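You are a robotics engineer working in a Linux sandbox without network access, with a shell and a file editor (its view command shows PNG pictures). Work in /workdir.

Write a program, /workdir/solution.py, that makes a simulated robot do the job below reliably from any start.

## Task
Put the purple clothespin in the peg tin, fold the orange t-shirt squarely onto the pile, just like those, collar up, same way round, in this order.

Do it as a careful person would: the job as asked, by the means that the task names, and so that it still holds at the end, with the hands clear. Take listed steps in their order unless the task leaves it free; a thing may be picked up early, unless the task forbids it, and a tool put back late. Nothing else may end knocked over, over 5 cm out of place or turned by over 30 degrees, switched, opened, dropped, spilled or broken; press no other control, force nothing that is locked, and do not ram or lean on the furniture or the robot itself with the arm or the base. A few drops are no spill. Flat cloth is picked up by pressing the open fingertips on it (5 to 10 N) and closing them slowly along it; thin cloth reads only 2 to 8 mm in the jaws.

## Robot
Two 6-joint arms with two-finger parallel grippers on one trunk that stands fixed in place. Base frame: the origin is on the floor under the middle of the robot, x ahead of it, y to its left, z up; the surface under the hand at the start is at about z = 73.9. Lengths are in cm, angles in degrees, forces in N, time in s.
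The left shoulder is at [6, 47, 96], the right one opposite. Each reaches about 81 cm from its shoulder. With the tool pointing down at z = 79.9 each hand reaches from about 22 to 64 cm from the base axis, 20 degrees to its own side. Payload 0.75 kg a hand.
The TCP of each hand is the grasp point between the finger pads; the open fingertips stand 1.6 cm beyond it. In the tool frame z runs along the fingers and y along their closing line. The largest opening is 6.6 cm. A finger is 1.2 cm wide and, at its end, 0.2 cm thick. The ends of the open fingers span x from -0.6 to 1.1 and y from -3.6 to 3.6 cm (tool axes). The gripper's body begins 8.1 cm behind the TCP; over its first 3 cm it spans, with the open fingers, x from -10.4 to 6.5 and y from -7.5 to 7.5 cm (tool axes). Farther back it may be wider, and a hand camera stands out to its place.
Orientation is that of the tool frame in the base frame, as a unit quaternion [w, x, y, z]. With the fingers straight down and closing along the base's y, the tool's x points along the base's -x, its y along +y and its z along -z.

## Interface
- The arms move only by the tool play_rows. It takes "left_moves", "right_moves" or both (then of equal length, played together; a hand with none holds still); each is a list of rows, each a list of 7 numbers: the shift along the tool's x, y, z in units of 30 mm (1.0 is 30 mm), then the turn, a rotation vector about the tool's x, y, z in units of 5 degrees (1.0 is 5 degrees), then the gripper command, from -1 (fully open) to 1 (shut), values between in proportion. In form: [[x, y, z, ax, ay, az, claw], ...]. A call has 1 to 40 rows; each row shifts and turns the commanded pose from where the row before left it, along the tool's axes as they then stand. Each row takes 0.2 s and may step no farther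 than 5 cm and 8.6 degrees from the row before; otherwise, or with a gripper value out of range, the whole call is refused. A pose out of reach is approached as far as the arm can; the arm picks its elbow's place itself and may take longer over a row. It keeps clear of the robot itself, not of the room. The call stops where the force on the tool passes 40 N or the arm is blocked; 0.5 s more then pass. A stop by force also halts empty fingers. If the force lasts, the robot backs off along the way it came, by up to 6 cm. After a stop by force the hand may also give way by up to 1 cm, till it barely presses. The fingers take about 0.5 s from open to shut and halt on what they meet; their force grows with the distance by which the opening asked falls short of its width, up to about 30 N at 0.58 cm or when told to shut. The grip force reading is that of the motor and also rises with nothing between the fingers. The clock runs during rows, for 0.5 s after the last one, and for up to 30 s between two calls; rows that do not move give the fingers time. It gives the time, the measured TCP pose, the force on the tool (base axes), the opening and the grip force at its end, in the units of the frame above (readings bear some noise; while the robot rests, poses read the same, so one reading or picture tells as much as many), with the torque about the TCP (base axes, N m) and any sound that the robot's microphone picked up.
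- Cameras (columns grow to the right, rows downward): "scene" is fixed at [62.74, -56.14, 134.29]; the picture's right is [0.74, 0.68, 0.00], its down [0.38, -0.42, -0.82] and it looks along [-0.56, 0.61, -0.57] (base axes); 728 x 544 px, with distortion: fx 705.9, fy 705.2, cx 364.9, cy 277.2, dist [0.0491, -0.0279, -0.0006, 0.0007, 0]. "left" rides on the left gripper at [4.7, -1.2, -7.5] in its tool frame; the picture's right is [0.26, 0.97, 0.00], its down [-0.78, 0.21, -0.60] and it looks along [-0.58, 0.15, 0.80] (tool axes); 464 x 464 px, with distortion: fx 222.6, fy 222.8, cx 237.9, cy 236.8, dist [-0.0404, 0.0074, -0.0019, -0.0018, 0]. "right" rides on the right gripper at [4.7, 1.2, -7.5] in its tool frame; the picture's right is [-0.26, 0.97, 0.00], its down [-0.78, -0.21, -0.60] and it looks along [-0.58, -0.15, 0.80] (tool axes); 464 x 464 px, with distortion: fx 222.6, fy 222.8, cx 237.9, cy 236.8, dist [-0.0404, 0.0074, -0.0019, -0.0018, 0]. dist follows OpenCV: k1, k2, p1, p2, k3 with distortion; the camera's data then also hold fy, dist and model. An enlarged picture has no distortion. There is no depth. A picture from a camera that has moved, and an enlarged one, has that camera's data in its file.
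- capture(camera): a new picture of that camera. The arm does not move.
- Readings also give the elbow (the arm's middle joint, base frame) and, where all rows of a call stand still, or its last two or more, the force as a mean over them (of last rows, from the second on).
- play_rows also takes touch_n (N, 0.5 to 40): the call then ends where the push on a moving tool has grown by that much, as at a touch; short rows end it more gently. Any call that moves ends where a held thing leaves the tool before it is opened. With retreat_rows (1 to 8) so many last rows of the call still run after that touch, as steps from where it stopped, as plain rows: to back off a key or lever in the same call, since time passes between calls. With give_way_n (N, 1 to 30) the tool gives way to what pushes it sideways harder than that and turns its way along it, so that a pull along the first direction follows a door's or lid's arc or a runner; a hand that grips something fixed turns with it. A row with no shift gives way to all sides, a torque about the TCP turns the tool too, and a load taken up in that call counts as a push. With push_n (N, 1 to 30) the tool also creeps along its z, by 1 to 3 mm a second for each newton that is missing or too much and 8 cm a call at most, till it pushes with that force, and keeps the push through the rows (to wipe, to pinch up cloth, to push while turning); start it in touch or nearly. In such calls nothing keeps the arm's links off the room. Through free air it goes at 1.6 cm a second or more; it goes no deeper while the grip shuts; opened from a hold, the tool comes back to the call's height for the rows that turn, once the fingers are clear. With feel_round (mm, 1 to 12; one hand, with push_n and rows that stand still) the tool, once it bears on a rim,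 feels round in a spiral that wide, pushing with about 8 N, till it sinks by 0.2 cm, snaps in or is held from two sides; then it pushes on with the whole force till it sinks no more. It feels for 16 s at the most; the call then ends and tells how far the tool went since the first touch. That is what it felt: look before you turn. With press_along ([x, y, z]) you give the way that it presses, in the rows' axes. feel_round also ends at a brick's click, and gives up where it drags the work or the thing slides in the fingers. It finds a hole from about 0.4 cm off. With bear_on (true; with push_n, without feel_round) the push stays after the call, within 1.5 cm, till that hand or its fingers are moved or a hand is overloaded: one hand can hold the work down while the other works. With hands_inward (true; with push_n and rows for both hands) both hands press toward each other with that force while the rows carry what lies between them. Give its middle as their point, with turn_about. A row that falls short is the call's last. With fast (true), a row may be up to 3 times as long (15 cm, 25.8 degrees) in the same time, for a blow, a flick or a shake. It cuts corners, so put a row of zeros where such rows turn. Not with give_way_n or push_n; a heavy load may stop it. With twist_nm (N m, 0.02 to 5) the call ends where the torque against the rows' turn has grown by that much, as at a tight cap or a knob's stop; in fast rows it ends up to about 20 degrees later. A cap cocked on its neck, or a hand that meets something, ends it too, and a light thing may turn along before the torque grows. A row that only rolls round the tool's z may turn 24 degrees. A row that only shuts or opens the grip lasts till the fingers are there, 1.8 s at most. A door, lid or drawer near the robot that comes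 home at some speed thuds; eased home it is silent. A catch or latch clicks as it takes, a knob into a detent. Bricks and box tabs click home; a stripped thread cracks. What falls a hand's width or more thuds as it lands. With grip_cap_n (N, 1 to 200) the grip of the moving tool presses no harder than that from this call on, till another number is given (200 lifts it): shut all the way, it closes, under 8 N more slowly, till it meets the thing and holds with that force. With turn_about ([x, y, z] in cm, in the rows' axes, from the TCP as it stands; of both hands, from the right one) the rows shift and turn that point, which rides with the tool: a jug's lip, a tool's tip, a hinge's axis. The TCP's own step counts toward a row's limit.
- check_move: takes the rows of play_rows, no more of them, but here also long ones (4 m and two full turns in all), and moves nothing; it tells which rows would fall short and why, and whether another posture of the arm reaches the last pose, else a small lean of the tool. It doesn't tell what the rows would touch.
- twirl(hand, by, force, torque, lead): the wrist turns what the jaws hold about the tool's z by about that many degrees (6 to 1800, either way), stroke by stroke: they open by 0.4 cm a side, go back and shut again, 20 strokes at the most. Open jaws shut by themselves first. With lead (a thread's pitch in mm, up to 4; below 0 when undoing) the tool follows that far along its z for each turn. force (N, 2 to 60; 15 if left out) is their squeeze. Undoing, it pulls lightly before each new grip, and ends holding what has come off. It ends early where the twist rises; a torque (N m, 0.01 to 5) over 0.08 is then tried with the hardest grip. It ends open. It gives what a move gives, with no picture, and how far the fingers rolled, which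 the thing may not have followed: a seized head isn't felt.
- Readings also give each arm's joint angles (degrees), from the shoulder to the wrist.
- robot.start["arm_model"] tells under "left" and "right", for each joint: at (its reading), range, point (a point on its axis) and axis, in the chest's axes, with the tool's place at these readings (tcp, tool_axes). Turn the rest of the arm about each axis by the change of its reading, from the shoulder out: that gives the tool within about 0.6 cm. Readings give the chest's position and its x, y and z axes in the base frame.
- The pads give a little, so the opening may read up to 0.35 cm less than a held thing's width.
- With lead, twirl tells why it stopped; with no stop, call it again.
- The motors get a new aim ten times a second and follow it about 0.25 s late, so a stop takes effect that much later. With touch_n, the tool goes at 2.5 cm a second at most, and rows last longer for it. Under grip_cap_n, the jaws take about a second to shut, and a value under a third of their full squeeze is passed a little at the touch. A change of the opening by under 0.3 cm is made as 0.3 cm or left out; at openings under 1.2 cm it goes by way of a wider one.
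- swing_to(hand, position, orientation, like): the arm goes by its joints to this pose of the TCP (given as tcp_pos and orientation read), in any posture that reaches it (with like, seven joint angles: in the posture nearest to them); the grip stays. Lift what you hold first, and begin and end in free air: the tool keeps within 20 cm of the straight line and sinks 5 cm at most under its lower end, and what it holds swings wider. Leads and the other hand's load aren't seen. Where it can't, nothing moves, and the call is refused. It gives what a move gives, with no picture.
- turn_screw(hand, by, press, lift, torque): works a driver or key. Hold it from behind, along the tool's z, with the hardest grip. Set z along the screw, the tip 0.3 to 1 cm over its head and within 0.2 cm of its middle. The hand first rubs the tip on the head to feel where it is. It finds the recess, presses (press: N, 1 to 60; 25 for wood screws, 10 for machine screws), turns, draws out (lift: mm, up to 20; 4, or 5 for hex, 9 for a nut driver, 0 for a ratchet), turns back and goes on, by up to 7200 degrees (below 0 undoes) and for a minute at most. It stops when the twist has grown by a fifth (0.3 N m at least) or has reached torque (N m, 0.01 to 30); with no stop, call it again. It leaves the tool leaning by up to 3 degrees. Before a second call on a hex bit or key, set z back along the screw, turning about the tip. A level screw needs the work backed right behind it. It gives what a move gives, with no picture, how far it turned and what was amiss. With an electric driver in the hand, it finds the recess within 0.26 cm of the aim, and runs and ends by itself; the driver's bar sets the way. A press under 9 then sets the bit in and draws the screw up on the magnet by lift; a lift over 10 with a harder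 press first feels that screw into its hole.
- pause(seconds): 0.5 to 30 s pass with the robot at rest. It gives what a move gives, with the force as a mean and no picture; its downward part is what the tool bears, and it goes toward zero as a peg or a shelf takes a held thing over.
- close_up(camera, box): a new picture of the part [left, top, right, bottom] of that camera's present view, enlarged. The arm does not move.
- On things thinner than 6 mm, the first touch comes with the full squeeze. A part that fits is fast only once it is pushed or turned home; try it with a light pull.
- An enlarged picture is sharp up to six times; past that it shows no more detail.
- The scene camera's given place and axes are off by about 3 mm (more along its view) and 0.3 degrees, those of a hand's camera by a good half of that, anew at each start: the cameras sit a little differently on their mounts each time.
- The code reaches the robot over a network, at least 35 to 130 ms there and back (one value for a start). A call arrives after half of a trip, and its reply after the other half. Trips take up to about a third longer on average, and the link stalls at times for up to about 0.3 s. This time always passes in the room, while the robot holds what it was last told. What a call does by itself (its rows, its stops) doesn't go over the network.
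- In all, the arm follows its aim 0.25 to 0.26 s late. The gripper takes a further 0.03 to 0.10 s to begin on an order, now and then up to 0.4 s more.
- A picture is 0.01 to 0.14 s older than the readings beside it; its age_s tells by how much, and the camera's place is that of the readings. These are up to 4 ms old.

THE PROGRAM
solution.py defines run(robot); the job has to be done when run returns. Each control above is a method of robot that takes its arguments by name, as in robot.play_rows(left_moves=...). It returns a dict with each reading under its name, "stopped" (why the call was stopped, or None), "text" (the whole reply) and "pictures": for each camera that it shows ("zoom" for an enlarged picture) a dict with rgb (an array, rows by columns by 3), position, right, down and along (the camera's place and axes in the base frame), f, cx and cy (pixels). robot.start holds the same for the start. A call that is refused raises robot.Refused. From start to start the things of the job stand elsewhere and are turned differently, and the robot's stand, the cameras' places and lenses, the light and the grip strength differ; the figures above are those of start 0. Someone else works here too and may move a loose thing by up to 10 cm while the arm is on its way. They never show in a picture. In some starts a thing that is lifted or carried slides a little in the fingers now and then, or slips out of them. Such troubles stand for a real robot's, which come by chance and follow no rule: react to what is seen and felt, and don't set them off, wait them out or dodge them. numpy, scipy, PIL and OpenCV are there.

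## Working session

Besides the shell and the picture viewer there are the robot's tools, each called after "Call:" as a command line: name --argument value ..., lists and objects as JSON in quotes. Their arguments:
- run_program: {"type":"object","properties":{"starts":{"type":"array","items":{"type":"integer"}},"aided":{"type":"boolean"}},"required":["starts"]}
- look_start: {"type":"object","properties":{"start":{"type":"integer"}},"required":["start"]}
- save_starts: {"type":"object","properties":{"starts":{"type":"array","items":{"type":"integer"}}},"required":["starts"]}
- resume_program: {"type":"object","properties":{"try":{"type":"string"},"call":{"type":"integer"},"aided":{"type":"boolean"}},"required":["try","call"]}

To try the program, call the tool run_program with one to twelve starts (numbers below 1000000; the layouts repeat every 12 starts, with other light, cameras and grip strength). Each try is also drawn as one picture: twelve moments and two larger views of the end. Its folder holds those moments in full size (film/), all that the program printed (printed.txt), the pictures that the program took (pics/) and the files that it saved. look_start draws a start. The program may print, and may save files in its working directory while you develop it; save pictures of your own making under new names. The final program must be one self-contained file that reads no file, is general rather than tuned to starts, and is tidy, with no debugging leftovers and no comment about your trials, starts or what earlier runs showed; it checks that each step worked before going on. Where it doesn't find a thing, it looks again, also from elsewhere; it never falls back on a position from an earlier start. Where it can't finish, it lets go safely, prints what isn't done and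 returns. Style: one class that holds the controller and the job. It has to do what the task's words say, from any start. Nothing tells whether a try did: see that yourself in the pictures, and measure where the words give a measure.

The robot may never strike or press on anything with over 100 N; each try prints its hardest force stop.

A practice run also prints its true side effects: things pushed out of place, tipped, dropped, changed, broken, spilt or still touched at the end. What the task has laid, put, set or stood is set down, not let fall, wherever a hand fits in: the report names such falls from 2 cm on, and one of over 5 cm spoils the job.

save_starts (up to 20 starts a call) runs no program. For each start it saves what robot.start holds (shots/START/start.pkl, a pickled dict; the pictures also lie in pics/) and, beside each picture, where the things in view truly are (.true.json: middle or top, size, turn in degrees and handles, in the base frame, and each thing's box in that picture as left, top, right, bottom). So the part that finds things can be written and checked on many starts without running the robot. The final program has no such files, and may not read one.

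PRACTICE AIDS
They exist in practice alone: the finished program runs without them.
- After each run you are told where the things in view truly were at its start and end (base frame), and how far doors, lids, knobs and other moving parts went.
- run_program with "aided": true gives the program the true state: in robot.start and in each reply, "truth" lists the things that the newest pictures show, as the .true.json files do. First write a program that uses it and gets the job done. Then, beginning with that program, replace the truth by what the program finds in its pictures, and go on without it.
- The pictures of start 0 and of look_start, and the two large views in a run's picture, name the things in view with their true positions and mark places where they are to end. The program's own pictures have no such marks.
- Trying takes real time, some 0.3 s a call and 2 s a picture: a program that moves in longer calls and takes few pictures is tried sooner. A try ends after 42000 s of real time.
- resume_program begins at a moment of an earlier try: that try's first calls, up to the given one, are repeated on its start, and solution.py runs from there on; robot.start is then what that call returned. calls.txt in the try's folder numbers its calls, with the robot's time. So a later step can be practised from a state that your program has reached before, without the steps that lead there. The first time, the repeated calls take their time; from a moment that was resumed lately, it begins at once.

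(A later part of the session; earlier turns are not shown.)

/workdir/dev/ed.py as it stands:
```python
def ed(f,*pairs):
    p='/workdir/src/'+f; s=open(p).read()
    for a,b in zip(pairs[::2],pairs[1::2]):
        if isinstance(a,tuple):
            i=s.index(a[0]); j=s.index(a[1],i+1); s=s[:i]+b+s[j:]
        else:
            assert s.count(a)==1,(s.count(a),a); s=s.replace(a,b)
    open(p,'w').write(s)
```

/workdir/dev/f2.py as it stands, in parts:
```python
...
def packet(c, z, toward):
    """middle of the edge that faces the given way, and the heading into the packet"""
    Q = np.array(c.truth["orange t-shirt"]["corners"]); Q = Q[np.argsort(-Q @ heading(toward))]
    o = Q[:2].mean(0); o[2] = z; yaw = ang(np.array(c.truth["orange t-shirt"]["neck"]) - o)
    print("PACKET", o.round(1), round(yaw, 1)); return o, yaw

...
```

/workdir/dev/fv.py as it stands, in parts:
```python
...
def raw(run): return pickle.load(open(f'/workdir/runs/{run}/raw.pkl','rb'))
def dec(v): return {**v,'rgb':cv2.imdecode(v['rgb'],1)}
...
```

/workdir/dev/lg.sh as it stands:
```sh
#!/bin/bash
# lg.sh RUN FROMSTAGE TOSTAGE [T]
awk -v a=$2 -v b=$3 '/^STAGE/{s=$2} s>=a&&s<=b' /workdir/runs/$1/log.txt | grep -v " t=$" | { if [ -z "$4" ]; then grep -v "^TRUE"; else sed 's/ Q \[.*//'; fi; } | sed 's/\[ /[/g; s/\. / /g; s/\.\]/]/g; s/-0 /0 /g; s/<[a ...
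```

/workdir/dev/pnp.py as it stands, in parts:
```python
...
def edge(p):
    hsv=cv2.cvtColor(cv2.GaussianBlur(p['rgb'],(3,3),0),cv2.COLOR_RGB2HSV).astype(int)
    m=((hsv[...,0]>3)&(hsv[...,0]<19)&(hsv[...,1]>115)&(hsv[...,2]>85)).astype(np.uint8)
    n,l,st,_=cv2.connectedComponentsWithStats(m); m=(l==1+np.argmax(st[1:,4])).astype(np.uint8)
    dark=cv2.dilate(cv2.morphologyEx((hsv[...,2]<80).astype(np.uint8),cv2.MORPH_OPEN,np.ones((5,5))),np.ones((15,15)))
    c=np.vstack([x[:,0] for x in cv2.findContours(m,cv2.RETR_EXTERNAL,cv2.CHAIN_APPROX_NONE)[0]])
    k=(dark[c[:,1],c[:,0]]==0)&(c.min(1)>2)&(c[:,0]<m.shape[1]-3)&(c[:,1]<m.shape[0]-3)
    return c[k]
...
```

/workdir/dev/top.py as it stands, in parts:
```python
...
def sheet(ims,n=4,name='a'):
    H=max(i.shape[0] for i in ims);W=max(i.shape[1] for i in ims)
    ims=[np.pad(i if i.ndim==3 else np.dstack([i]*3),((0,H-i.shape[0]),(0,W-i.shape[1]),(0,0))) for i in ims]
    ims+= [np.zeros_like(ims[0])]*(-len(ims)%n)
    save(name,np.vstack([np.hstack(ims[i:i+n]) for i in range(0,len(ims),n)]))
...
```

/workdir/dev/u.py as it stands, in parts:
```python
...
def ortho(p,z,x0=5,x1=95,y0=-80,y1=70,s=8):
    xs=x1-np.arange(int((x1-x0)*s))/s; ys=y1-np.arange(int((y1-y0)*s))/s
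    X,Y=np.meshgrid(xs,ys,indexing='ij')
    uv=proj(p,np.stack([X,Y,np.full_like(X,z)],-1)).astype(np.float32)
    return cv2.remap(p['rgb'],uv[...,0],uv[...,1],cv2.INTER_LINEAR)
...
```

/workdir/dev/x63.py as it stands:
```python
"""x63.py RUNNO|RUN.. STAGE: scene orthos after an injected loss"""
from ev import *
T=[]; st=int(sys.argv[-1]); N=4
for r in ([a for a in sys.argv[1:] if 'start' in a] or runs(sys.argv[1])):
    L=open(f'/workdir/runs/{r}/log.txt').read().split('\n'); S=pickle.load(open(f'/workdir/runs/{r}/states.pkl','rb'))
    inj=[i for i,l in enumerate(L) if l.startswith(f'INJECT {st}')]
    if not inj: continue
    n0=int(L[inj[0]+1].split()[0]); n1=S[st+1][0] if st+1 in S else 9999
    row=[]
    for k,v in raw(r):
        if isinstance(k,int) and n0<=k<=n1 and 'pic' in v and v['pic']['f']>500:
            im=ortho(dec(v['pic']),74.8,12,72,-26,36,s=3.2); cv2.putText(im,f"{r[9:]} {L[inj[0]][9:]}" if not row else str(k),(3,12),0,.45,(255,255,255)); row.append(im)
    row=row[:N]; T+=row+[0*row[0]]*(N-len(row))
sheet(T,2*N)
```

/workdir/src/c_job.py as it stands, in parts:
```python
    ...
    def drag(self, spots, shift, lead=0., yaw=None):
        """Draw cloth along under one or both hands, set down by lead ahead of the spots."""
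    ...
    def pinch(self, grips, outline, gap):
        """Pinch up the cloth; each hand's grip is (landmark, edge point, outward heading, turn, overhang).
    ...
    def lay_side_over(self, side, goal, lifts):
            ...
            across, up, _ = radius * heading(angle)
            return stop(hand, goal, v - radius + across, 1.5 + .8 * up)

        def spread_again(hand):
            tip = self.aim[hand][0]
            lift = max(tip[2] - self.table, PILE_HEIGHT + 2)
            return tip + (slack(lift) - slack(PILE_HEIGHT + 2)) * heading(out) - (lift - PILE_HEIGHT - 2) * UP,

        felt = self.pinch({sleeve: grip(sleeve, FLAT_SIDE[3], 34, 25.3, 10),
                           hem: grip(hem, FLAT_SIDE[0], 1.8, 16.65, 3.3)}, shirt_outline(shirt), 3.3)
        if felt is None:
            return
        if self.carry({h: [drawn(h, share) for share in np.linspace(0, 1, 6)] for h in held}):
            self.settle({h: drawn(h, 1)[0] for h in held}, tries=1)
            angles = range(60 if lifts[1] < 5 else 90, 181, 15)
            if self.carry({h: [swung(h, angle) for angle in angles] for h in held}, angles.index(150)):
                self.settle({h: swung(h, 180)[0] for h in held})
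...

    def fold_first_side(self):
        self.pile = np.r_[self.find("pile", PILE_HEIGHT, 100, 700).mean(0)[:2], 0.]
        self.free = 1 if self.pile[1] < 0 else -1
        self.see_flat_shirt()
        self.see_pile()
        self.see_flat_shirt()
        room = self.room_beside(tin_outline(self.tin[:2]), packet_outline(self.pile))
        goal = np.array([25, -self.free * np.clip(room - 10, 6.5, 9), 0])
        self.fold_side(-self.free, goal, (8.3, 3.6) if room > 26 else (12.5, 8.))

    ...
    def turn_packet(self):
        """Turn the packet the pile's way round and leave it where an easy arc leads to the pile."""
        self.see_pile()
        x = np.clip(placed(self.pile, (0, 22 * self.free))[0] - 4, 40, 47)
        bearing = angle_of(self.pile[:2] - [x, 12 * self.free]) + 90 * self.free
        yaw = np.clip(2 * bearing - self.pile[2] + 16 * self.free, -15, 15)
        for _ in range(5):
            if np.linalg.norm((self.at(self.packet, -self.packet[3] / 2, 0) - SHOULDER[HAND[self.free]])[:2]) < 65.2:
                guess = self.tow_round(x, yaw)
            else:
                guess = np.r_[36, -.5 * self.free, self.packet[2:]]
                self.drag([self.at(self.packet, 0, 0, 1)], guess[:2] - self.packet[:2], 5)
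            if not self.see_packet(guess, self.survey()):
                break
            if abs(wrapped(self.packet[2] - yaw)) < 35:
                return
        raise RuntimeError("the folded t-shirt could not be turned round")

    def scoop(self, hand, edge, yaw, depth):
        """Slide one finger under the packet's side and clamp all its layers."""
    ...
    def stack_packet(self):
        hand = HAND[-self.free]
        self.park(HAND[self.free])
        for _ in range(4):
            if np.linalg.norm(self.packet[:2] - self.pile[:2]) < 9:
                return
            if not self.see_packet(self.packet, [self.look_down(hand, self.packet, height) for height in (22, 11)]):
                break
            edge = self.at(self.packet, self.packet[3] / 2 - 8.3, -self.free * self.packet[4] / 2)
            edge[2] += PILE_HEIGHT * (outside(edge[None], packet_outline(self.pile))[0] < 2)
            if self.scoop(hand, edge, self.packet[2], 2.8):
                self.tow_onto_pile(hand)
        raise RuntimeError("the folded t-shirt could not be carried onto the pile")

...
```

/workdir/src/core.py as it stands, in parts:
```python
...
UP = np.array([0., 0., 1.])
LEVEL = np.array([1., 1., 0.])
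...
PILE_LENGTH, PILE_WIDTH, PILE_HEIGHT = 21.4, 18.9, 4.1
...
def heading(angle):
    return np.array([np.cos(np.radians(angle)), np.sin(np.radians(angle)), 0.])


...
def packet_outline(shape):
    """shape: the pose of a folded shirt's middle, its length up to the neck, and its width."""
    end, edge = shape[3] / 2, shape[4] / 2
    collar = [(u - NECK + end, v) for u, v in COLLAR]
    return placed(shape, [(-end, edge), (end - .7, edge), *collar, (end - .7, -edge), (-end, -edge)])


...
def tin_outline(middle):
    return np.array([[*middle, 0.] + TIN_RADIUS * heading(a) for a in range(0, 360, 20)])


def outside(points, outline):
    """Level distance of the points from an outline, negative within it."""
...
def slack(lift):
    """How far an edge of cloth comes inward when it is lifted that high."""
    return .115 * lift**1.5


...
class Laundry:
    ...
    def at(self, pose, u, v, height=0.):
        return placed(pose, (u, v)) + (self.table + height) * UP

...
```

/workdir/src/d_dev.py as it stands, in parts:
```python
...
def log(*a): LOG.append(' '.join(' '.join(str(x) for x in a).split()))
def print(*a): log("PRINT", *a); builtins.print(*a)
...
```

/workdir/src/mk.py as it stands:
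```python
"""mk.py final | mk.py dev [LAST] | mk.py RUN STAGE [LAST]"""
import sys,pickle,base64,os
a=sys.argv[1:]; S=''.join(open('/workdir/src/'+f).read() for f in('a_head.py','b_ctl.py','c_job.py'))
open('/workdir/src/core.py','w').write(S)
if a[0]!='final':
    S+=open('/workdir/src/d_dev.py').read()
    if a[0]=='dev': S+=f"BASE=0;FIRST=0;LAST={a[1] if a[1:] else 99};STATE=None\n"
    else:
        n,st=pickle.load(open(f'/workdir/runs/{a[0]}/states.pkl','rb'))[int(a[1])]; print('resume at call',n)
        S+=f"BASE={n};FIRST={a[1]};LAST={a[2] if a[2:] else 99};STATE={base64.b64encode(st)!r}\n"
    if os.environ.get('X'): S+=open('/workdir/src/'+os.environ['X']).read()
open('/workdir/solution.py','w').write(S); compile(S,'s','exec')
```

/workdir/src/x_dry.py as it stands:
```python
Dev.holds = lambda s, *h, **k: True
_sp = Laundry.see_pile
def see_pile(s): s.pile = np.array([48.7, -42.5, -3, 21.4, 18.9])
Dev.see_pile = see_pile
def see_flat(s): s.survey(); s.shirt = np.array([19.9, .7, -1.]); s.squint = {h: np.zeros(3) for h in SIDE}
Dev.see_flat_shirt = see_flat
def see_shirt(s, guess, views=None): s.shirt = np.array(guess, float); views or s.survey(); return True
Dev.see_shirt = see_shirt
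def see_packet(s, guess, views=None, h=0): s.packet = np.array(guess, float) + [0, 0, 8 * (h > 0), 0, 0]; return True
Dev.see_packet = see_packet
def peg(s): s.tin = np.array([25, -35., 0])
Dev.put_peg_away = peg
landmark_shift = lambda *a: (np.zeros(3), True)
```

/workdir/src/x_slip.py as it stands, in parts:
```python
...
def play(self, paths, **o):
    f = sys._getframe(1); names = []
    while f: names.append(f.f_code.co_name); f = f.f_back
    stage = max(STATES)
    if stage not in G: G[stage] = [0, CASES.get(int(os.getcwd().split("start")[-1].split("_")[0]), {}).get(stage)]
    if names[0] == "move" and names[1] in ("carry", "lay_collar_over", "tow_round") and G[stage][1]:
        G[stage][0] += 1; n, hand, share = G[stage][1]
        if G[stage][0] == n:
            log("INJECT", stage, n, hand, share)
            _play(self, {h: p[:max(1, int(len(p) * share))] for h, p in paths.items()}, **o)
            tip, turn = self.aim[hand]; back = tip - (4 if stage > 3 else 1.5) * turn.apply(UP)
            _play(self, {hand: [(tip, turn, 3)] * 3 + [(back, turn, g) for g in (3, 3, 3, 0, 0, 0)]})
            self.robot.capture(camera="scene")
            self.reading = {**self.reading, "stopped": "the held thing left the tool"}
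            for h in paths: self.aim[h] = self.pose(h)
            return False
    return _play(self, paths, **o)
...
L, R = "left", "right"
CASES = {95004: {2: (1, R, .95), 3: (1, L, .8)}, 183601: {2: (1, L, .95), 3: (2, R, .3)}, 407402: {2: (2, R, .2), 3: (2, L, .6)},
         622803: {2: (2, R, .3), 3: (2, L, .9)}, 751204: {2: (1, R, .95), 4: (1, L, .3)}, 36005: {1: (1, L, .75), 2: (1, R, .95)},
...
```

View /workdir/pics/b.png

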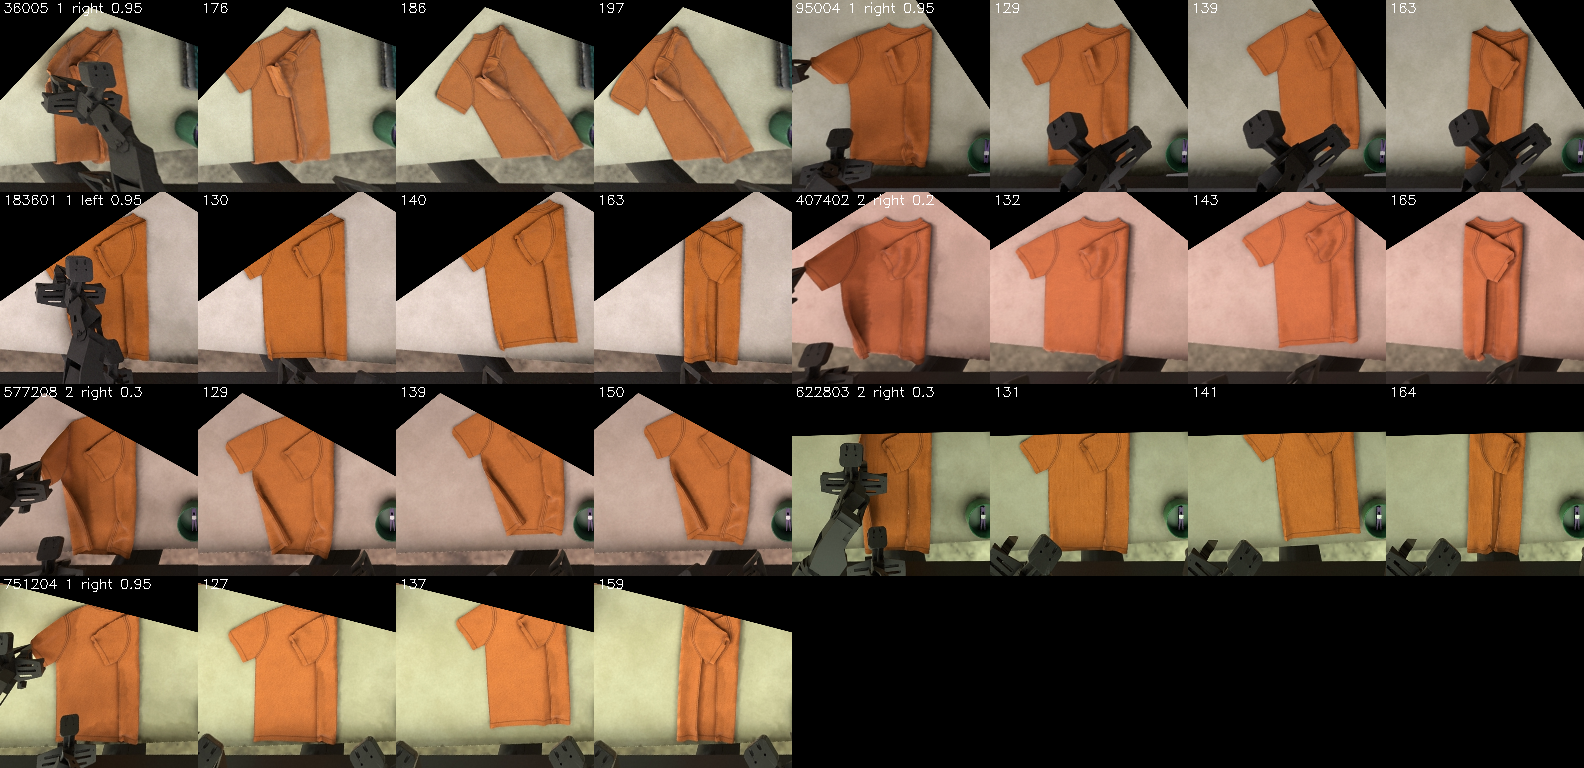

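View /workdir/pics/a.png

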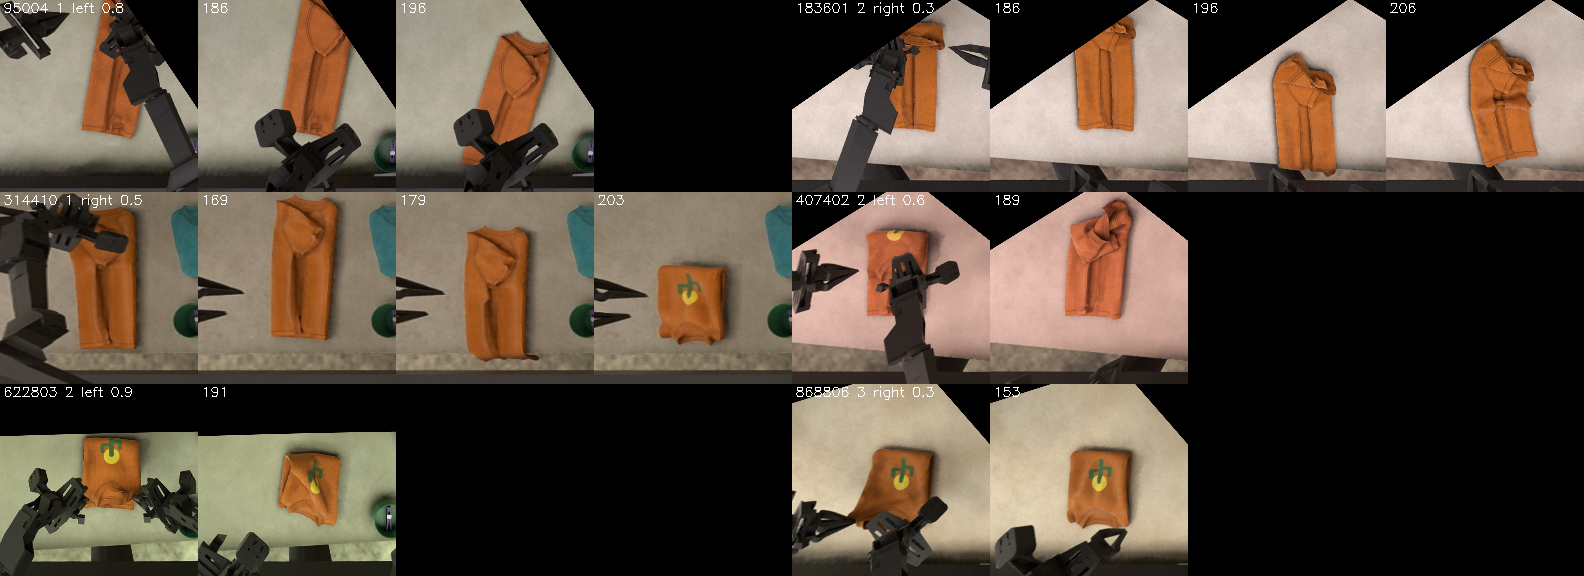

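```bash
cd /workdir/dev && python3 x63.py 067 1; cp ../pics/a.png ../pics/b.png; ./lg.sh 067_start36005 1 1 T | awk '/INJECT/{p=1} p' | grep -vE "press|survey|rise|peg|carton|folded" | cut -c1-200 | head -44; python3 - <<'E'
from ev import *
T=[]
for r in ['067_start868806','067_start249607','067_start577208']:
    L=open(f'/workdir/runs/{r}/log.txt').read().split('\n'); i=[i for i,l in enumerate(L) if l.startswith('INJECT 5')][0]; n0=int(L[i+1].split()[0])
    print(r,[l for l in L[i:] if l.startswith(('FIT','STAGE'))])
    W=raw(r); P=[(k,v['pic']) for k,v in W if isinstance(k,int) and k>=n0-14 and 'pic' in v][:7]
    row=[]
    for k,p in P:
        im=ortho(dec(p),77,25,78,-60,20,s=2.8); cv2.putText(im,f'{r[9:]} {k}',(3,12),0,.45,(255,255,255)); row.append(im)
    T+=row+[0*row[0]]*(7-len(row))
sheet(T,7)
E
```

```text
INJECT 1 1 left 0.75
103 carry t=114.1 | l [27.9 -12 82.4] d=[0.3 0.3 -0.1] l=12 F=[-2 6 0] g=0.29/33 | r [59.1 -18.7 86.9] d=[-0.2 0.2 -0.8] l=14 F=[5 2 1] g=0.2/32
TRUE orange t-shirt mid [45.7, 0.9, 76.7] own [[26.2 -12.1 83 ] [20.9 13.4 73.7] [53.6 27 75.1] [59.9 -18.7 86.4]] neck [65.6, 3.1, 75.1] top 87.2
104 carry t=117.3 | l [27.7 -11.6 82.5] d=[0.2 0.4 -1.5] l=11 F=[2 -6 -1] g=0.0/26
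TRUE orange t-shirt mid [45.7, 0.7, 76.1] own [[26.1 -18.7 75.5] [21 13.2 73.6] [53.6 27 75.1] [59.9 -18.7 86.4]] neck [65.6, 3.1, 75.1] top 87.1
106 lay_side_over t=118.9 | l [27.9 -12.4 82.7] d=[0.1 -0.2 1.5] l=12 F=[-2 6 0] g=0.0/26 | r [59.6 -21.3 82.2] d=[0.2 0.3 1 ] l=15 F=[1 1 0] g=0.2/33
TRUE orange t-shirt mid [45.8, 0.4, 75.6] own [[26.1 -18.7 75.5] [20.9 13.2 73.7] [53.6 27 75.1] [60.4 -21.3 81.8]] neck [65.6, 3.1, 75.1] top 82.5
107 let_go t=121.4 | l [28.1 -14.2 84.6] d=[0.1 0.2 -1.8] l=16 F=[1 0 -1] g=2.0/0 | r [59.3 -23.9 84.8] d=[-0.4 -0.1 -1.2] l=14 F=[0 0 -2] g=2.0/0
TRUE orange t-shirt mid [45.8, 0.6, 75.2] own [[26.1 -18.7 75.5] [21 13.2 73.7] [53.6 27 75.1] [59.3 -14 77.4]] neck [65.6, 3.1, 75.1] top 77.4
FIT shirt [22.7 -3.2 8.3 -1 15.3 16.6] cov 0.84 out 0.05 guess [25 -7.6 0 ]
FIT shirt [23.2 -3.3 8.6] cov 0.86 out 0.00 guess [24.6 9.9 6.3]
112 approach t=127.8 | l [45.8 12.5 78 ] d=[-0.3 -0.7 1 ] l=2 F=[-1 2 0] g=2.23/0
TRUE orange t-shirt mid [45.8, 0.6, 75.2] own [[26.1 -18.7 75.5] [20.9 13.2 73.7] [53.6 27 75.1] [59.3 -14 77.4]] neck [65.6, 3.1, 75.1] top 77.4
TRUE orange t-shirt mid [45.8, 0.5, 75.2] own [[26.1 -18.7 75.5] [20.9 13.3 73.8] [53.6 27 75.2] [59.3 -14 77.4]] neck [65.6, 3.1, 75.1] top 77.4
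117 drag t=136.2 | l [46 24.9 75 ] d=[-0.1 -2 0.6] l=3 F=[2 -3 6] g=2.17/0
TRUE orange t-shirt mid [46.0, 13.0, 75.2] own [[26.9 -6.8 75.2] [20.5 25.2 74.9] [53.4 39.5 75 ] [59.3 -1.7 77.6]] neck [65.7, 15.8, 75.1] top 77.6
TRUE orange t-shirt mid [45.9, 13.3, 75.2] own [[27 -6.5 75.2] [20.4 25.3 74.7] [53.1 40 75.1] [59.4 -1.2 77.6]] neck [65.6, 16.4, 75.1] top 77.6
FIT shirt [23.8 8.6 10.7] cov 0.92 out 0.00 guess [23.2 9.8 8.6]
123 approach t=143.1 | l [27.9 -5.7 79.4] d=[-0.4 -0.2 1.2] l=2 F=[-2 6 1] g=6.0/0 | r [62 -9 79.5] d=[0.2 0 1.1] l=25 F=[-4 -3 1] g=6.0/0
LM [-0.2 3.7]
LM [0.3 1 ]
126 pinch t=144.6 | l [28.1 -5.3 77.1] d=[-0.5 -0.8 0.4] l=1 F=[0 -1 2] g=3.31/0 | r [61.9 -5.2 77.2] d=[0.4 0.1 0.3] l=31 F=[-3 -1 1] g=3.28/0
TRUE orange t-shirt mid [45.9, 13.3, 75.2] own [[27 -6.5 75.2] [20.4 25.3 74.7] [53.1 40 75.1] [59.4 -1.1 77.4]] neck [65.6, 16.4, 75.1] top 77.4
127 settle t=145.4 | l [28.6 -4.4 76.2] d=[-0.5 -0.6 -0.8] l=2 F=[1 -4 -1] g=3.31/0 | r [61.5 -5.6 76 ] d=[0.3 -0.2 -1 ] l=30 F=[3 2 -1] g=3.28/0
TRUE orange t-shirt mid [45.9, 13.3, 75.2] own [[27 -6.5 75.2] [20.4 25.3 74.7] [53.1 40 75.1] [59.7 -1.4 76.7]] neck [65.6, 16.4, 75.1] top 77.1
TRUE orange t-shirt mid [45.9, 13.4, 75.2] own [[27 -6.5 75.2] [20.4 25.3 74.7] [53.1 40 75.1] [60.2 -1 76.4]] neck [65.6, 16.4, 75.1] top 77.2
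TRUE orange t-shirt mid [46.0, 13.4, 75.2] own [[27 -6.5 75.1] [20.4 25.3 74.7] [53.1 40 75.1] [60.6 -0.7 76.3]] neck [65.6, 16.4, 75.1] top 77.6
TRUE orange t-shirt mid [46.0, 13.4, 75.2] own [[27 -6.6 75.1] [20.4 25.3 74.7] [53.1 40 75.1] [60.6 -0.7 76.3]] neck [65.6, 16.4, 75.1] top 77.6
LM [-0.2 0.4]
LM [0 0]
133 pinch t=155.7 | l [28.7 -4.7 74.7] d=[0.2 -0.6 0.6] l=1 F=[-2 5 7] g=0.41/9 | r [62.8 -4.6 75.5] d=[1.3 0.6 0.6] l=33 F=[-6 -4 8] g=0.0/26
TRUE orange t-shirt mid [46.0, 12.8, 75.2] own [[26.8 -5.3 75 ] [20.2 23.9 74.4] [52.3 39.5 75.1] [62.3 -1.8 76.5]] neck [65.7, 16.4, 75.1] top 77.1
134 pinch t=157.1 | l [28.7 -4.8 76.2] d=[0 -0.1 -0.9] l=3 F=[-1 4 0] g=0.41/9 | r [63 -4.5 76.1] d=[0.2 0.1 -1.7] l=33 F=[-1 0 0] g=0.0/25
TRUE orange t-shirt mid [46.0, 12.7, 75.2] own [[26.7 -5.4 76.5] [20.2 23.8 74.4] [52.3 39.5 75.1] [62 -1.5 76.6]] neck [65.7, 16.4, 75.1] top 77.8
135 approach t=158.6 | r [62 -4.1 79.8] d=[0.9 0 1.1] l=36 F=[0 0 2] g=6.03/0
TRUE orange t-shirt mid [46.0, 12.7, 75.2] own [[26.7 -5.4 76.5] [20.2 23.8 74.4] [52.3 39.5 75.1] [61.6 -1 76.5]] neck [65.7, 16.4, 75.1] top 77.8
LM [0.6 0.1]
137 pinch t=160.1 | r [62.3 -3.9 77.2] d=[0.6 0.1 -0.1] l=37 F=[-2 -1 1] g=3.83/0
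138 settle t=160.9 | r [61.8 -4.4 76 ] d=[0.7 -0.3 -1.3] l=36 F=[3 3 -1] g=3.83/0
TRUE orange t-shirt mid [46.0, 12.7, 75.2] own [[26.7 -5.4 76.5] [20.2 23.8 74.4] [52.3 39.5 75.1] [61.4 -1.3 76.3]] neck [65.7, 16.4, 75.1] top 77.8
139 settle t=161.9 | r [61.5 -4 75.9] d=[0.5 -0.3 -0.6] l=36 F=[1 1 0] g=3.83/0
TRUE orange t-shirt mid [45.9, 12.7, 75.2] own [[26.7 -5.4 76.5] [20.2 23.8 74.4] [52.3 39.5 75.1] [61.3 -1 76.2]] neck [65.7, 16.4, 75.1] top 77.8
LM [0.1 0.5]
142 pinch t=166.0 | r [62 -3.5 75.7] d=[1 0.2 0.4] l=38 F=[-4 -3 6] g=0.29/33
067_start868806 ['STAGE 6 square_up call 199 table 74.75 squint [-2.4 -1.3 0.1] [-4.2 -2.3 1.1] w=1477', 'FIT shirt [ 34.4 -30.4 54.8 -24.5 60.8 -43.4 54.2 -45.4] cov 0.65 out 0.02 guess [ 39. -37.1 57. ]', 'FIT shirt [ 39.5 -37. 53. -15.1 58.6 -50. 49. -53.9] cov 0.64 out 0.00 guess [ 39. -37.1 57. ]', 'FIT shirt [ 39.8 -37.2 51.4 -15.3 61.1 -48.7 50.4 -52.8] cov 0.62 out 0.00 guess [ 39. -37.1 57. ]', 'FIT shirt [ 37.2 -31.5 55.1 -29.3 63. -44.8 53.4 -54.4] cov 0.75 out 0.03 guess [ 39. -37.1 57. ]', 'FIT shirt [ 38. -31.1 55.2 -29.4 61.7 -44. 51.4 -55. ] cov 0.72 out 0.04 guess [ 39. -37.1 57. ]', 'FIT shirt [ 38.4 -30.5 56.3 -29.9 63. -51.5 48.9 -52.9] cov 0.69 out 0.02 guess [ 39. -37.1 57. ]']
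067_start249607 ['FIT shirt [ 47.2 -23.6 3.7 20.6 16.9] cov 0.78 out 0.00 guess [ 46.8 -21.7 4.4]', 'STAGE 6 square_up call 219 table 74.98 squint [ 2.4 -0.4 4.7] [-4.5 -1.7 1.7] w=1547', 'FIT shirt [ 41.9 -25.4 60.9 -38. 54.1 -51. 44.4 -47.2] cov 0.87 out 0.03 guess [ 37.7 -33. 57.9]', 'FIT shirt [ 41.3 -23.5 48.7 -40.4 61. -48.6 39.4 -55.8] cov 0.64 out 0.00 guess [ 37.7 -33. 57.9]', 'FIT shirt [ 41.7 -25.6 59.7 -40.8 58.5 -50.9 42.4 -54.9] cov 0.59 out 0.00 guess [ 37.7 -33. 57.9]', 'FIT shirt [ 44.4 -27.5 51. -33.6 61.1 -50.6 38.5 -53.5] cov 0.73 out 0.00 guess [ 37.7 -33. 57.9]', 'FIT shirt [ 41.5 -33.8 53.9 -31.1 62.4 -51. 45.3 -54. ] cov 0.82 out 0.00 guess [ 37.7 -33. 57.9]', 'FIT shirt [ 41.7 -33.5 53.2 -30. 56.1 -59.1 37.9 -50.5] cov 0.74 out 0.00 guess [ 37.7 -33. 57.9]']
067_start577208 ['STAGE 6 square_up call 242 table 73.95 squint [4.9 2.9 2.3] [-3.1 -3.1 0.7] w=2024', 'FIT shirt [ 43.3 -27.3 64.6 -28.5 55. -55.7 48.3 -20. ] cov 0.43 out 0.08 guess [ 44.8 -26.5 65. ]']
```

View /workdir/pics/b.png

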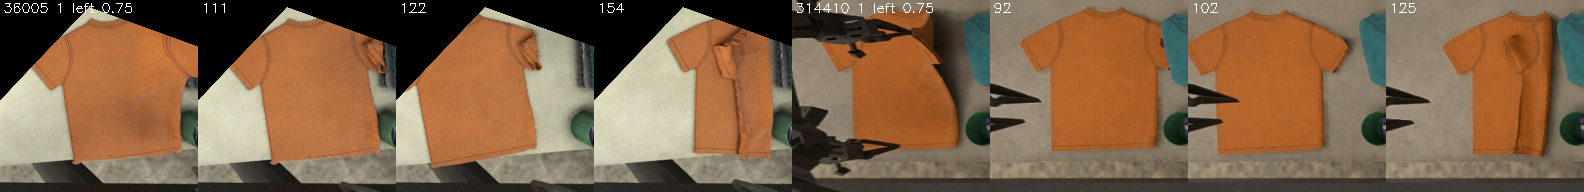

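View /workdir/pics/a.png

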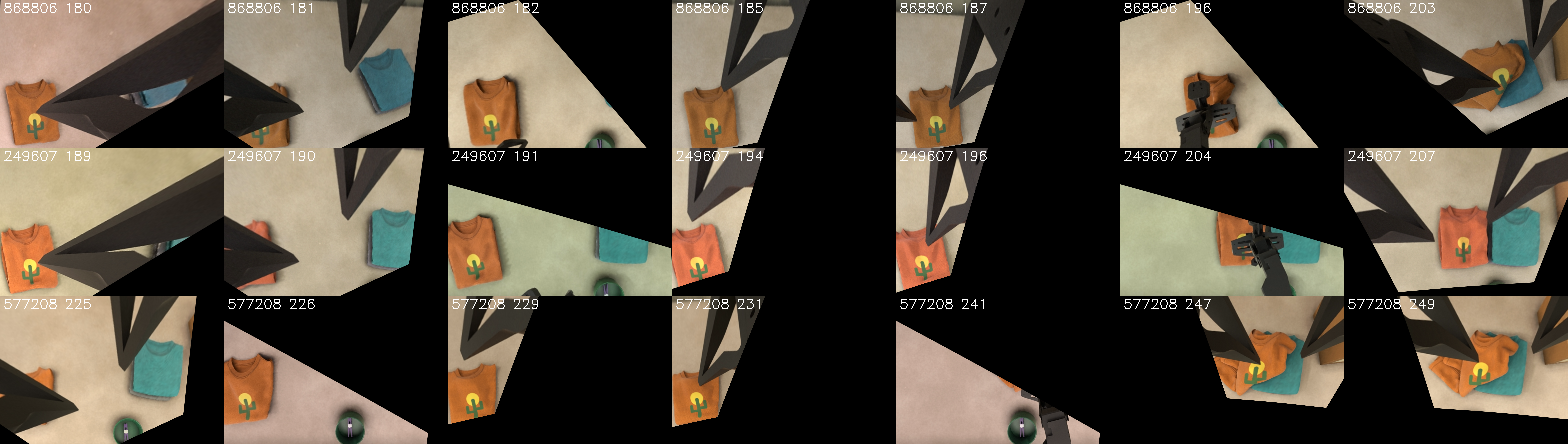

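```bash
cd /workdir/dev && python3 - <<'E'
from ed import ed
ed('c_job.py',('        def spread_again(hand):','        felt = self.pinch({sleeve'),'''        def spread_again(hand):
            """Where a lifted edge lies flat: on the table, or so far over the pile that it stays there."""
            tip = self.aim[hand][0]
            tip = tip * LEVEL + slack(abs(tip[2] - self.table)) * heading(out) + (self.table + 2) * UP
            to_pile, to_tin = self.room_round(tip)
            return (tip + (to_pile < 3) * max(to_pile + 8, -3) * heading(out)
                    + (to_pile < 6 or to_tin < 8) * PILE_HEIGHT * UP,)

''','''    def fold_first_side(self):''','''    def room_round(self, point):
        """How far the pile and the tin are from this point."""
        return [outside(point[None], outline)[0] for outline in (packet_outline(self.pile), tin_outline(self.tin[:2]))]

    def fold_first_side(self):''',
'''        for _ in range(4):
            if np.linalg.norm(self.packet[:2] - self.pile[:2]) < 9:''','''        for _ in range(5):
            if np.linalg.norm(self.packet[:2] - self.pile[:2]) < 9:''',
'''            edge[2] += PILE_HEIGHT * (outside(edge[None], packet_outline(self.pile))[0] < 2)
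            if self.scoop(hand, edge, self.packet[2], 2.8):
''','''            room = self.room_round(edge)[0]
            if -2 < room < 7:                   # the pile is in the way of the scooping finger
                back = (11 - room) * heading(self.packet[2] + 90 * self.free)[:2]
                self.drag([self.at(self.packet, 0, 0, 1)], back, 5)
                self.packet[:2] += back
            elif self.scoop(hand, edge + (room < 0) * PILE_HEIGHT * UP, self.packet[2], 2.8):
''')
ed('x_slip.py',('CASES = {','#END') if 0 else 'G = {}\n','G = {}\n')
s=open('../src/x_slip.py').read(); s=s[:s.index('CASES = {9')]
s=s.replace("back = tip - (4 if stage > 3 else 1.5) * turn.apply(UP)","back = tip - 1.5 * turn.apply(UP) + (stage == 5) * np.array([0, -4., 0])")
s=s.replace("[(back, turn, g) for g in (3, 3, 3, 0, 0, 0)]","[(back + (stage > 3) * z * UP, turn, g) for z, g in ((0, 3), (2, 3), (4, 3), (4, 3), (4, 0), (4, 0), (4, 0))]")
s+='''CASES = {36005: {1: (1, L, .75)}, 371005: {1: (1, L, .9)}, 333329: {1: (1, L, .6)}, 655373: {1: (1, L, .85)}, 272405: {1: (1, L, .45)},
         314410: {1: (1, L, .65)}, 480010: {1: (1, L, .9)}, 141029: {1: (1, L, .99)}}
'''
open('../src/x_slip.py','w').write(s)
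print([n%12 for n in (36005,371005,333329,655373,272405,314410,480010,141029)])
E
cd ..; X=x_dry.py python3 src/mk.py dev && python3 dev/fake.py 7 | tail -3; sed -i 's/371005/853121/' src/x_slip.py; X=x_slip.py python3 src/mk.py dev 1
```

```text
[5, 1, 5, 5, 5, 10, 10, 5]
Stopped because the t-shirt does not lie folded on the pile. Not done: making it smooth and square there
```

Call:
run_program --starts '[36005,853121,333329,655373,272405,314410,480010,141029]'

```text
start 36005: the program ran to its end; ended at 120 s after 108 calls; force stops 0; side effects: none; picture: runs/068_start36005/film.png
truly, at the start (base frame, cm): purple clothespin middle [26.3, 36.7, 75.4], turned -52.0 degrees; peg tin top [33.4, -22.3, 75.3], turned -174.0 degrees; orange t-shirt middle [49.7, 8.4, 75.1], its own corners (two of the hem, then the upper outer ends) [[28.3, -10.5, 75.1], [25.0, 22.7, 75.1], [58.6, 34.7, 75.2], [63.6, -15.6, 75.2]], the middle of its top edge [69.8, 10.4, 75.1], 100% lying open; peg tin middle [33.4, -22.3, 76.9], turned -84.0 degrees; clothespin jaw middle [25.7, 36.2, 75.4], turned to -0.0 degrees (shut 0.0, open 14.0); folded child t-shirt middle [56.6, -28.0, 78.0], turned -86.0 degrees; folded child t-shirt middle [56.4, -27.9, 75.9], turned -89.0 degrees
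truly, at the end (base frame, cm): purple clothespin middle [33.2, -22.2, 75.8], turned 0.0 degrees; peg tin top [33.4, -22.3, 75.3], turned -174.0 degrees; orange t-shirt middle [47.0, -3.0, 75.6], its own corners (two of the hem, then the upper outer ends) [[26.1, -19.1, 76.8], [22.9, 11.6, 75.1], [56.7, 22.7, 75.1], [59.3, -25.2, 80.2]], the middle of its top edge [66.9, -2.0, 75.1], 100% lying open; peg tin middle [33.4, -22.3, 76.9], turned -84.0 degrees; clothespin jaw middle [33.3, -23.0, 75.8], turned to -0.0 degrees (shut 0.0, open 14.0); folded child t-shirt middle [56.6, -28.0, 78.0], turned -86.0 degrees; folded child t-shirt middle [56.4, -27.9, 75.9], turned -89.0 degrees
truly, parts that move: clothespin jaw turns from 0 (shut) to 14 (open) degrees: -0 at the start, -0 to -0 on the way, -0 at the end
Stopped because a side of the t-shirt does not lie folded in. Not done: folding in the t-shirt's first side

start 853121: the program ran to its end; ended at 234 s after 197 calls; force stops 0; side effects: none; picture: runs/068_start853121/film.png
truly, at the start (base frame, cm): purple clothespin middle [26.3, 36.7, 73.8], turned -52.0 degrees; peg tin top [33.4, -22.3, 73.7], turned -174.0 degrees; orange t-shirt middle [49.7, 8.4, 73.5], its own corners (two of the hem, then the upper outer ends) [[28.3, -10.5, 73.5], [25.0, 22.7, 73.5], [58.6, 34.6, 73.6], [63.6, -15.6, 73.6]], the middle of its top edge [69.8, 10.4, 73.5], 100% lying open; peg tin middle [33.4, -22.3, 75.3], turned -84.0 degrees; clothespin jaw middle [25.8, 36.1, 73.8], turned to -0.0 degrees (shut 0.0, open 14.0); folded child t-shirt middle [56.6, -28.0, 76.4], turned -86.0 degrees; folded child t-shirt middle [56.4, -27.9, 74.3], turned -89.0 degrees
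truly, at the end (base frame, cm): purple clothespin middle [33.0, -21.9, 74.2], turned 0.0 degrees; peg tin top [33.4, -22.3, 73.7], turned -174.0 degrees; orange t-shirt middle [46.8, -3.7, 73.7], its own corners (two of the hem, then the upper outer ends) [[25.8, -10.1, 74.5], [23.1, 8.0, 73.7], [57.1, 18.7, 73.5], [57.7, -0.2, 75.0]], the middle of its top edge [66.8, -5.9, 73.5], 77% lying open; peg tin middle [33.4, -22.3, 75.3], turned -84.0 degrees; clothespin jaw middle [33.1, -22.7, 74.2], turned to -0.0 degrees (shut 0.0, open 14.0); folded child t-shirt middle [56.6, -28.0, 76.4], turned -86.0 degrees; folded child t-shirt middle [56.4, -27.9, 74.3], turned -89.0 degrees
truly, parts that move: clothespin jaw turns from 0 (shut) to 14 (open) degrees: -0 at the start, -0 to 0.3 on the way, -0 at the end

start 333329: the program ran to its end; ended at 113 s after 103 calls; force stops 0; side effects: none; picture: runs/068_start333329/film.png
truly, at the start (base frame, cm): purple clothespin middle [26.3, 36.7, 74.1], turned -52.0 degrees; peg tin top [33.4, -22.3, 74.1], turned -174.0 degrees; orange t-shirt middle [49.7, 8.4, 73.9], its own corners (two of the hem, then the upper outer ends) [[28.3, -10.5, 73.8], [25.0, 22.7, 73.8], [58.6, 34.6, 73.9], [63.6, -15.6, 73.9]], the middle of its top edge [69.8, 10.4, 73.8], 100% lying open; peg tin middle [33.4, -22.3, 75.6], turned -84.0 degrees; clothespin jaw middle [25.8, 36.1, 74.1], turned to -0.0 degrees (shut 0.0, open 14.0); folded child t-shirt middle [56.6, -28.0, 76.7], turned -86.0 degrees; folded child t-shirt middle [56.4, -27.9, 74.6], turned -89.0 degrees
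truly, at the end (base frame, cm): purple clothespin middle [33.5, -22.2, 74.5], turned 0.0 degrees; peg tin top [33.4, -22.3, 74.1], turned -174.0 degrees; orange t-shirt middle [50.5, -3.1, 74.3], its own corners (two of the hem, then the upper outer ends) [[28.5, -18.7, 74.3], [27.7, 13.5, 73.8], [62.1, 21.8, 73.8], [61.2, -26.2, 78.6]], the middle of its top edge [70.4, -3.6, 73.8], 100% lying open; peg tin middle [33.4, -22.3, 75.6], turned -84.0 degrees; clothespin jaw middle [33.6, -23.0, 74.5], turned to -0.0 degrees (shut 0.0, open 14.0); folded child t-shirt middle [56.6, -28.0, 76.7], turned -86.0 degrees; folded child t-shirt middle [56.4, -27.9, 74.6], turned -89.0 degrees
truly, parts that move: clothespin jaw turns from 0 (shut) to 14 (open) degrees: -0 at the start, -0 to -0 on the way, -0 at the end
Stopped because a side of the t-shirt does not lie folded in. Not done: folding in the t-shirt's first side

start 655373: the program ran to its end; ended at 169 s after 135 calls; force stops 0; side effects: none; picture: runs/068_start655373/film.png
truly, at the start (base frame, cm): purple clothespin middle [26.3, 36.7, 74.9], turned -52.0 degrees; peg tin top [33.4, -22.3, 74.8], turned -174.0 degrees; orange t-shirt middle [49.7, 8.4, 74.6], its own corners (two of the hem, then the upper outer ends) [[28.3, -10.5, 74.6], [25.0, 22.7, 74.6], [58.6, 34.6, 74.7], [63.6, -15.6, 74.7]], the middle of its top edge [69.8, 10.4, 74.6], 100% lying open; clothespin jaw middle [25.8, 36.1, 74.9], turned to -0.0 degrees (shut 0.0, open 14.0); peg tin middle [33.4, -22.3, 76.4], turned -84.0 degrees
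truly, at the end (base frame, cm): purple clothespin middle [33.2, -22.0, 75.3], turned 0.0 degrees; peg tin top [33.4, -22.3, 74.8], turned -174.0 degrees; orange t-shirt middle [45.8, -3.2, 74.8], its own corners (two of the hem, then the upper outer ends) [[25.4, -7.8, 75.5], [22.0, 6.2, 72.6], [54.1, 19.4, 74.6], [58.3, 0.1, 76.3]], the middle of its top edge [65.8, -3.6, 74.6], 75% lying open; peg tin middle [33.4, -22.3, 76.4], turned -84.0 degrees; clothespin jaw middle [33.3, -22.8, 75.3], turned to -0.0 degrees (shut 0.0, open 14.0); folded child t-shirt middle [56.6, -28.0, 77.5], turned -86.0 degrees; folded child t-shirt middle [56.4, -27.9, 75.4], turned -89.0 degrees
truly, parts that move: clothespin jaw turns from 0 (shut) to 14 (open) degrees: -0 at the start, -0 to -0 on the way, -0 at the end

start 272405: the program ran to its end; ended at 165 s after 144 calls; force stops 0; side effects: none; picture: runs/068_start272405/film.png
truly, at the start (base frame, cm): purple clothespin middle [26.3, 36.7, 75.3], turned -52.0 degrees; peg tin top [33.4, -22.3, 75.3], turned -174.0 degrees; orange t-shirt middle [49.7, 8.4, 75.1], its own corners (two of the hem, then the upper outer ends) [[28.3, -10.5, 75.0], [25.0, 22.7, 75.0], [58.6, 34.6, 75.1], [63.6, -15.6, 75.1]], the middle of its top edge [69.8, 10.4, 75.0], 100% lying open; clothespin jaw middle [25.8, 36.1, 75.3], turned to -0.0 degrees (shut 0.0, open 14.0); peg tin middle [33.4, -22.3, 76.8], turned -84.0 degrees
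truly, at the end (base frame, cm): purple clothespin middle [32.6, -21.4, 75.7], turned 0.0 degrees; peg tin top [33.4, -22.3, 75.3], turned -174.0 degrees; orange t-shirt middle [46.1, -3.2, 75.3], its own corners (two of the hem, then the upper outer ends) [[25.3, -6.5, 76.5], [22.1, 7.4, 74.4], [55.7, 19.2, 75.0], [58.6, 0.1, 76.5]], the middle of its top edge [65.8, -5.0, 75.0], 74% lying open; peg tin middle [33.4, -22.3, 76.8], turned -84.0 degrees; clothespin jaw middle [32.7, -22.2, 75.7], turned to -0.0 degrees (shut 0.0, open 14.0); folded child t-shirt middle [56.6, -28.0, 77.9], turned -86.0 degrees; folded child t-shirt middle [56.4, -27.9, 75.8], turned -89.0 degrees
truly, parts that move: clothespin jaw turns from 0 (shut) to 14 (open) degrees: -0 at the start, -0 to -0 on the way, -0 at the end

start 314410: the program ran to its end; ended at 139 s after 126 calls; force stops 0; side effects: none; picture: runs/068_start314410/film.png
truly, at the start (base frame, cm): purple clothespin middle [29.4, 30.2, 75.4], turned 17.0 degrees; peg tin top [32.8, -28.8, 75.3], turned -163.0 degrees; orange t-shirt middle [49.9, 10.9, 75.1], its own corners (two of the hem, then the upper outer ends) [[26.8, -5.9, 75.1], [26.6, 27.4, 75.1], [61.1, 36.2, 75.2], [61.5, -14.3, 75.2]], the middle of its top edge [70.1, 11.0, 75.0], 100% lying open; clothespin jaw middle [29.7, 29.5, 75.4], turned to -0.0 degrees (shut 0.0, open 14.0); peg tin middle [32.8, -28.8, 76.9], turned -73.0 degrees; folded child t-shirt middle [57.8, -32.6, 78.0], turned -80.0 degrees; folded child t-shirt middle [57.7, -31.7, 75.9], turned -83.0 degrees
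truly, at the end (base frame, cm): purple clothespin middle [32.7, -27.3, 75.8], turned 9.0 degrees; peg tin top [32.8, -28.8, 75.3], turned -163.0 degrees; orange t-shirt middle [48.3, -5.3, 75.3], its own corners (two of the hem, then the upper outer ends) [[26.2, -8.8, 77.2], [25.8, 7.8, 75.1], [60.4, 15.8, 75.1], [59.0, -2.0, 76.6]], the middle of its top edge [68.3, -9.8, 75.0], 75% lying open; peg tin middle [32.8, -28.8, 76.9], turned -73.0 degrees; clothespin jaw middle [32.9, -28.1, 75.8], turned to -0.0 degrees (shut 0.0, open 14.0); folded child t-shirt middle [57.8, -32.7, 78.0], turned -80.0 degrees; folded child t-shirt middle [57.7, -31.8, 75.9], turned -83.0 degrees
truly, parts that move: clothespin jaw turns from 0 (shut) to 14 (open) degrees: -0 at the start, -0 to 0.3 on the way, -0 at the end

start 480010: the program ran to its end; ended at 165 s after 142 calls; force stops 0; side effects: none; picture: runs/068_start480010/film.png
truly, at the start (base frame, cm): purple clothespin middle [29.5, 20.2, 74.8], turned 17.0 degrees; peg tin top [32.9, -38.8, 74.7], turned -163.0 degrees; orange t-shirt middle [49.9, 0.9, 74.5], its own corners (two of the hem, then the upper outer ends) [[26.9, -15.9, 74.5], [26.6, 17.4, 74.5], [61.2, 26.2, 74.6], [61.6, -24.3, 74.6]], the middle of its top edge [70.2, 1.0, 74.5], 100% lying open; clothespin jaw middle [29.8, 19.5, 74.8], turned to -0.0 degrees (shut 0.0, open 14.0); peg tin middle [32.9, -38.8, 76.3], turned -73.0 degrees
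truly, at the end (base frame, cm): purple clothespin middle [32.6, -37.0, 75.2], turned 10.0 degrees; peg tin top [32.8, -38.7, 74.7], turned -163.0 degrees; orange t-shirt middle [47.6, -6.0, 74.7], its own corners (two of the hem, then the upper outer ends) [[25.5, -10.3, 75.4], [24.3, 5.7, 74.5], [58.5, 15.3, 74.5], [58.7, -1.6, 75.8]], the middle of its top edge [67.7, -9.8, 74.5], 75% lying open; clothespin jaw middle [32.8, -37.8, 75.2], turned to -0.0 degrees (shut 0.0, open 14.0); peg tin middle [32.8, -38.7, 76.3], turned -73.0 degrees; folded child t-shirt middle [57.8, -42.6, 77.4], turned -80.0 degrees; folded child t-shirt middle [57.8, -41.7, 75.3], turned -83.0 degrees
truly, parts that move: clothespin jaw turns from 0 (shut) to 14 (open) degrees: -0 at the start, -0 to -0 on the way, -0 at the end

start 141029: the program ran to its end; ended at 129 s after 114 calls; force stops 0; side effects: none; picture: runs/068_start141029/film.png
truly, at the start (base frame, cm): purple clothespin middle [26.3, 36.7, 74.4], turned -52.0 degrees; peg tin top [33.4, -22.3, 74.4], turned -174.0 degrees; orange t-shirt middle [49.7, 8.4, 74.2], its own corners (two of the hem, then the upper outer ends) [[28.3, -10.5, 74.1], [25.0, 22.7, 74.1], [58.6, 34.6, 74.2], [63.6, -15.6, 74.2]], the middle of its top edge [69.8, 10.4, 74.1], 100% lying open; peg tin middle [33.4, -22.3, 75.9], turned -84.0 degrees; clothespin jaw middle [25.8, 36.1, 74.4], turned to -0.0 degrees (shut 0.0, open 14.0); folded child t-shirt middle [56.6, -28.0, 77.0], turned -86.0 degrees; folded child t-shirt middle [56.4, -27.9, 74.9], turned -89.0 degrees; mending carton middle [63.7, 68.8, 79.9], turned -90.0 degrees
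truly, at the end (base frame, cm): purple clothespin middle [33.3, -22.0, 74.8], turned 0.0 degrees; peg tin top [33.4, -22.3, 74.4], turned -174.0 degrees; orange t-shirt middle [47.5, 7.6, 74.3], its own corners (two of the hem, then the upper outer ends) [[31.9, -11.4, 74.2], [24.1, 20.3, 74.1], [59.0, 33.2, 74.1], [53.7, -16.7, 74.8]], the middle of its top edge [65.2, 7.2, 74.1], 93% lying open; peg tin middle [33.4, -22.3, 75.9], turned -84.0 degrees; clothespin jaw middle [33.4, -22.8, 74.8], turned to -0.0 degrees (shut 0.0, open 14.0); folded child t-shirt middle [56.6, -28.0, 77.0], turned -86.0 degrees; folded child t-shirt middle [56.4, -27.9, 74.9], turned -89.0 degrees
truly, parts that move: clothespin jaw turns from 0 (shut) to 14 (open) degrees: -0 at the start, -0 to 0.2 on the way, -0 at the end
Stopped because the t-shirt could not be slid into reach. Not done: folding in the t-shirt's first side
```

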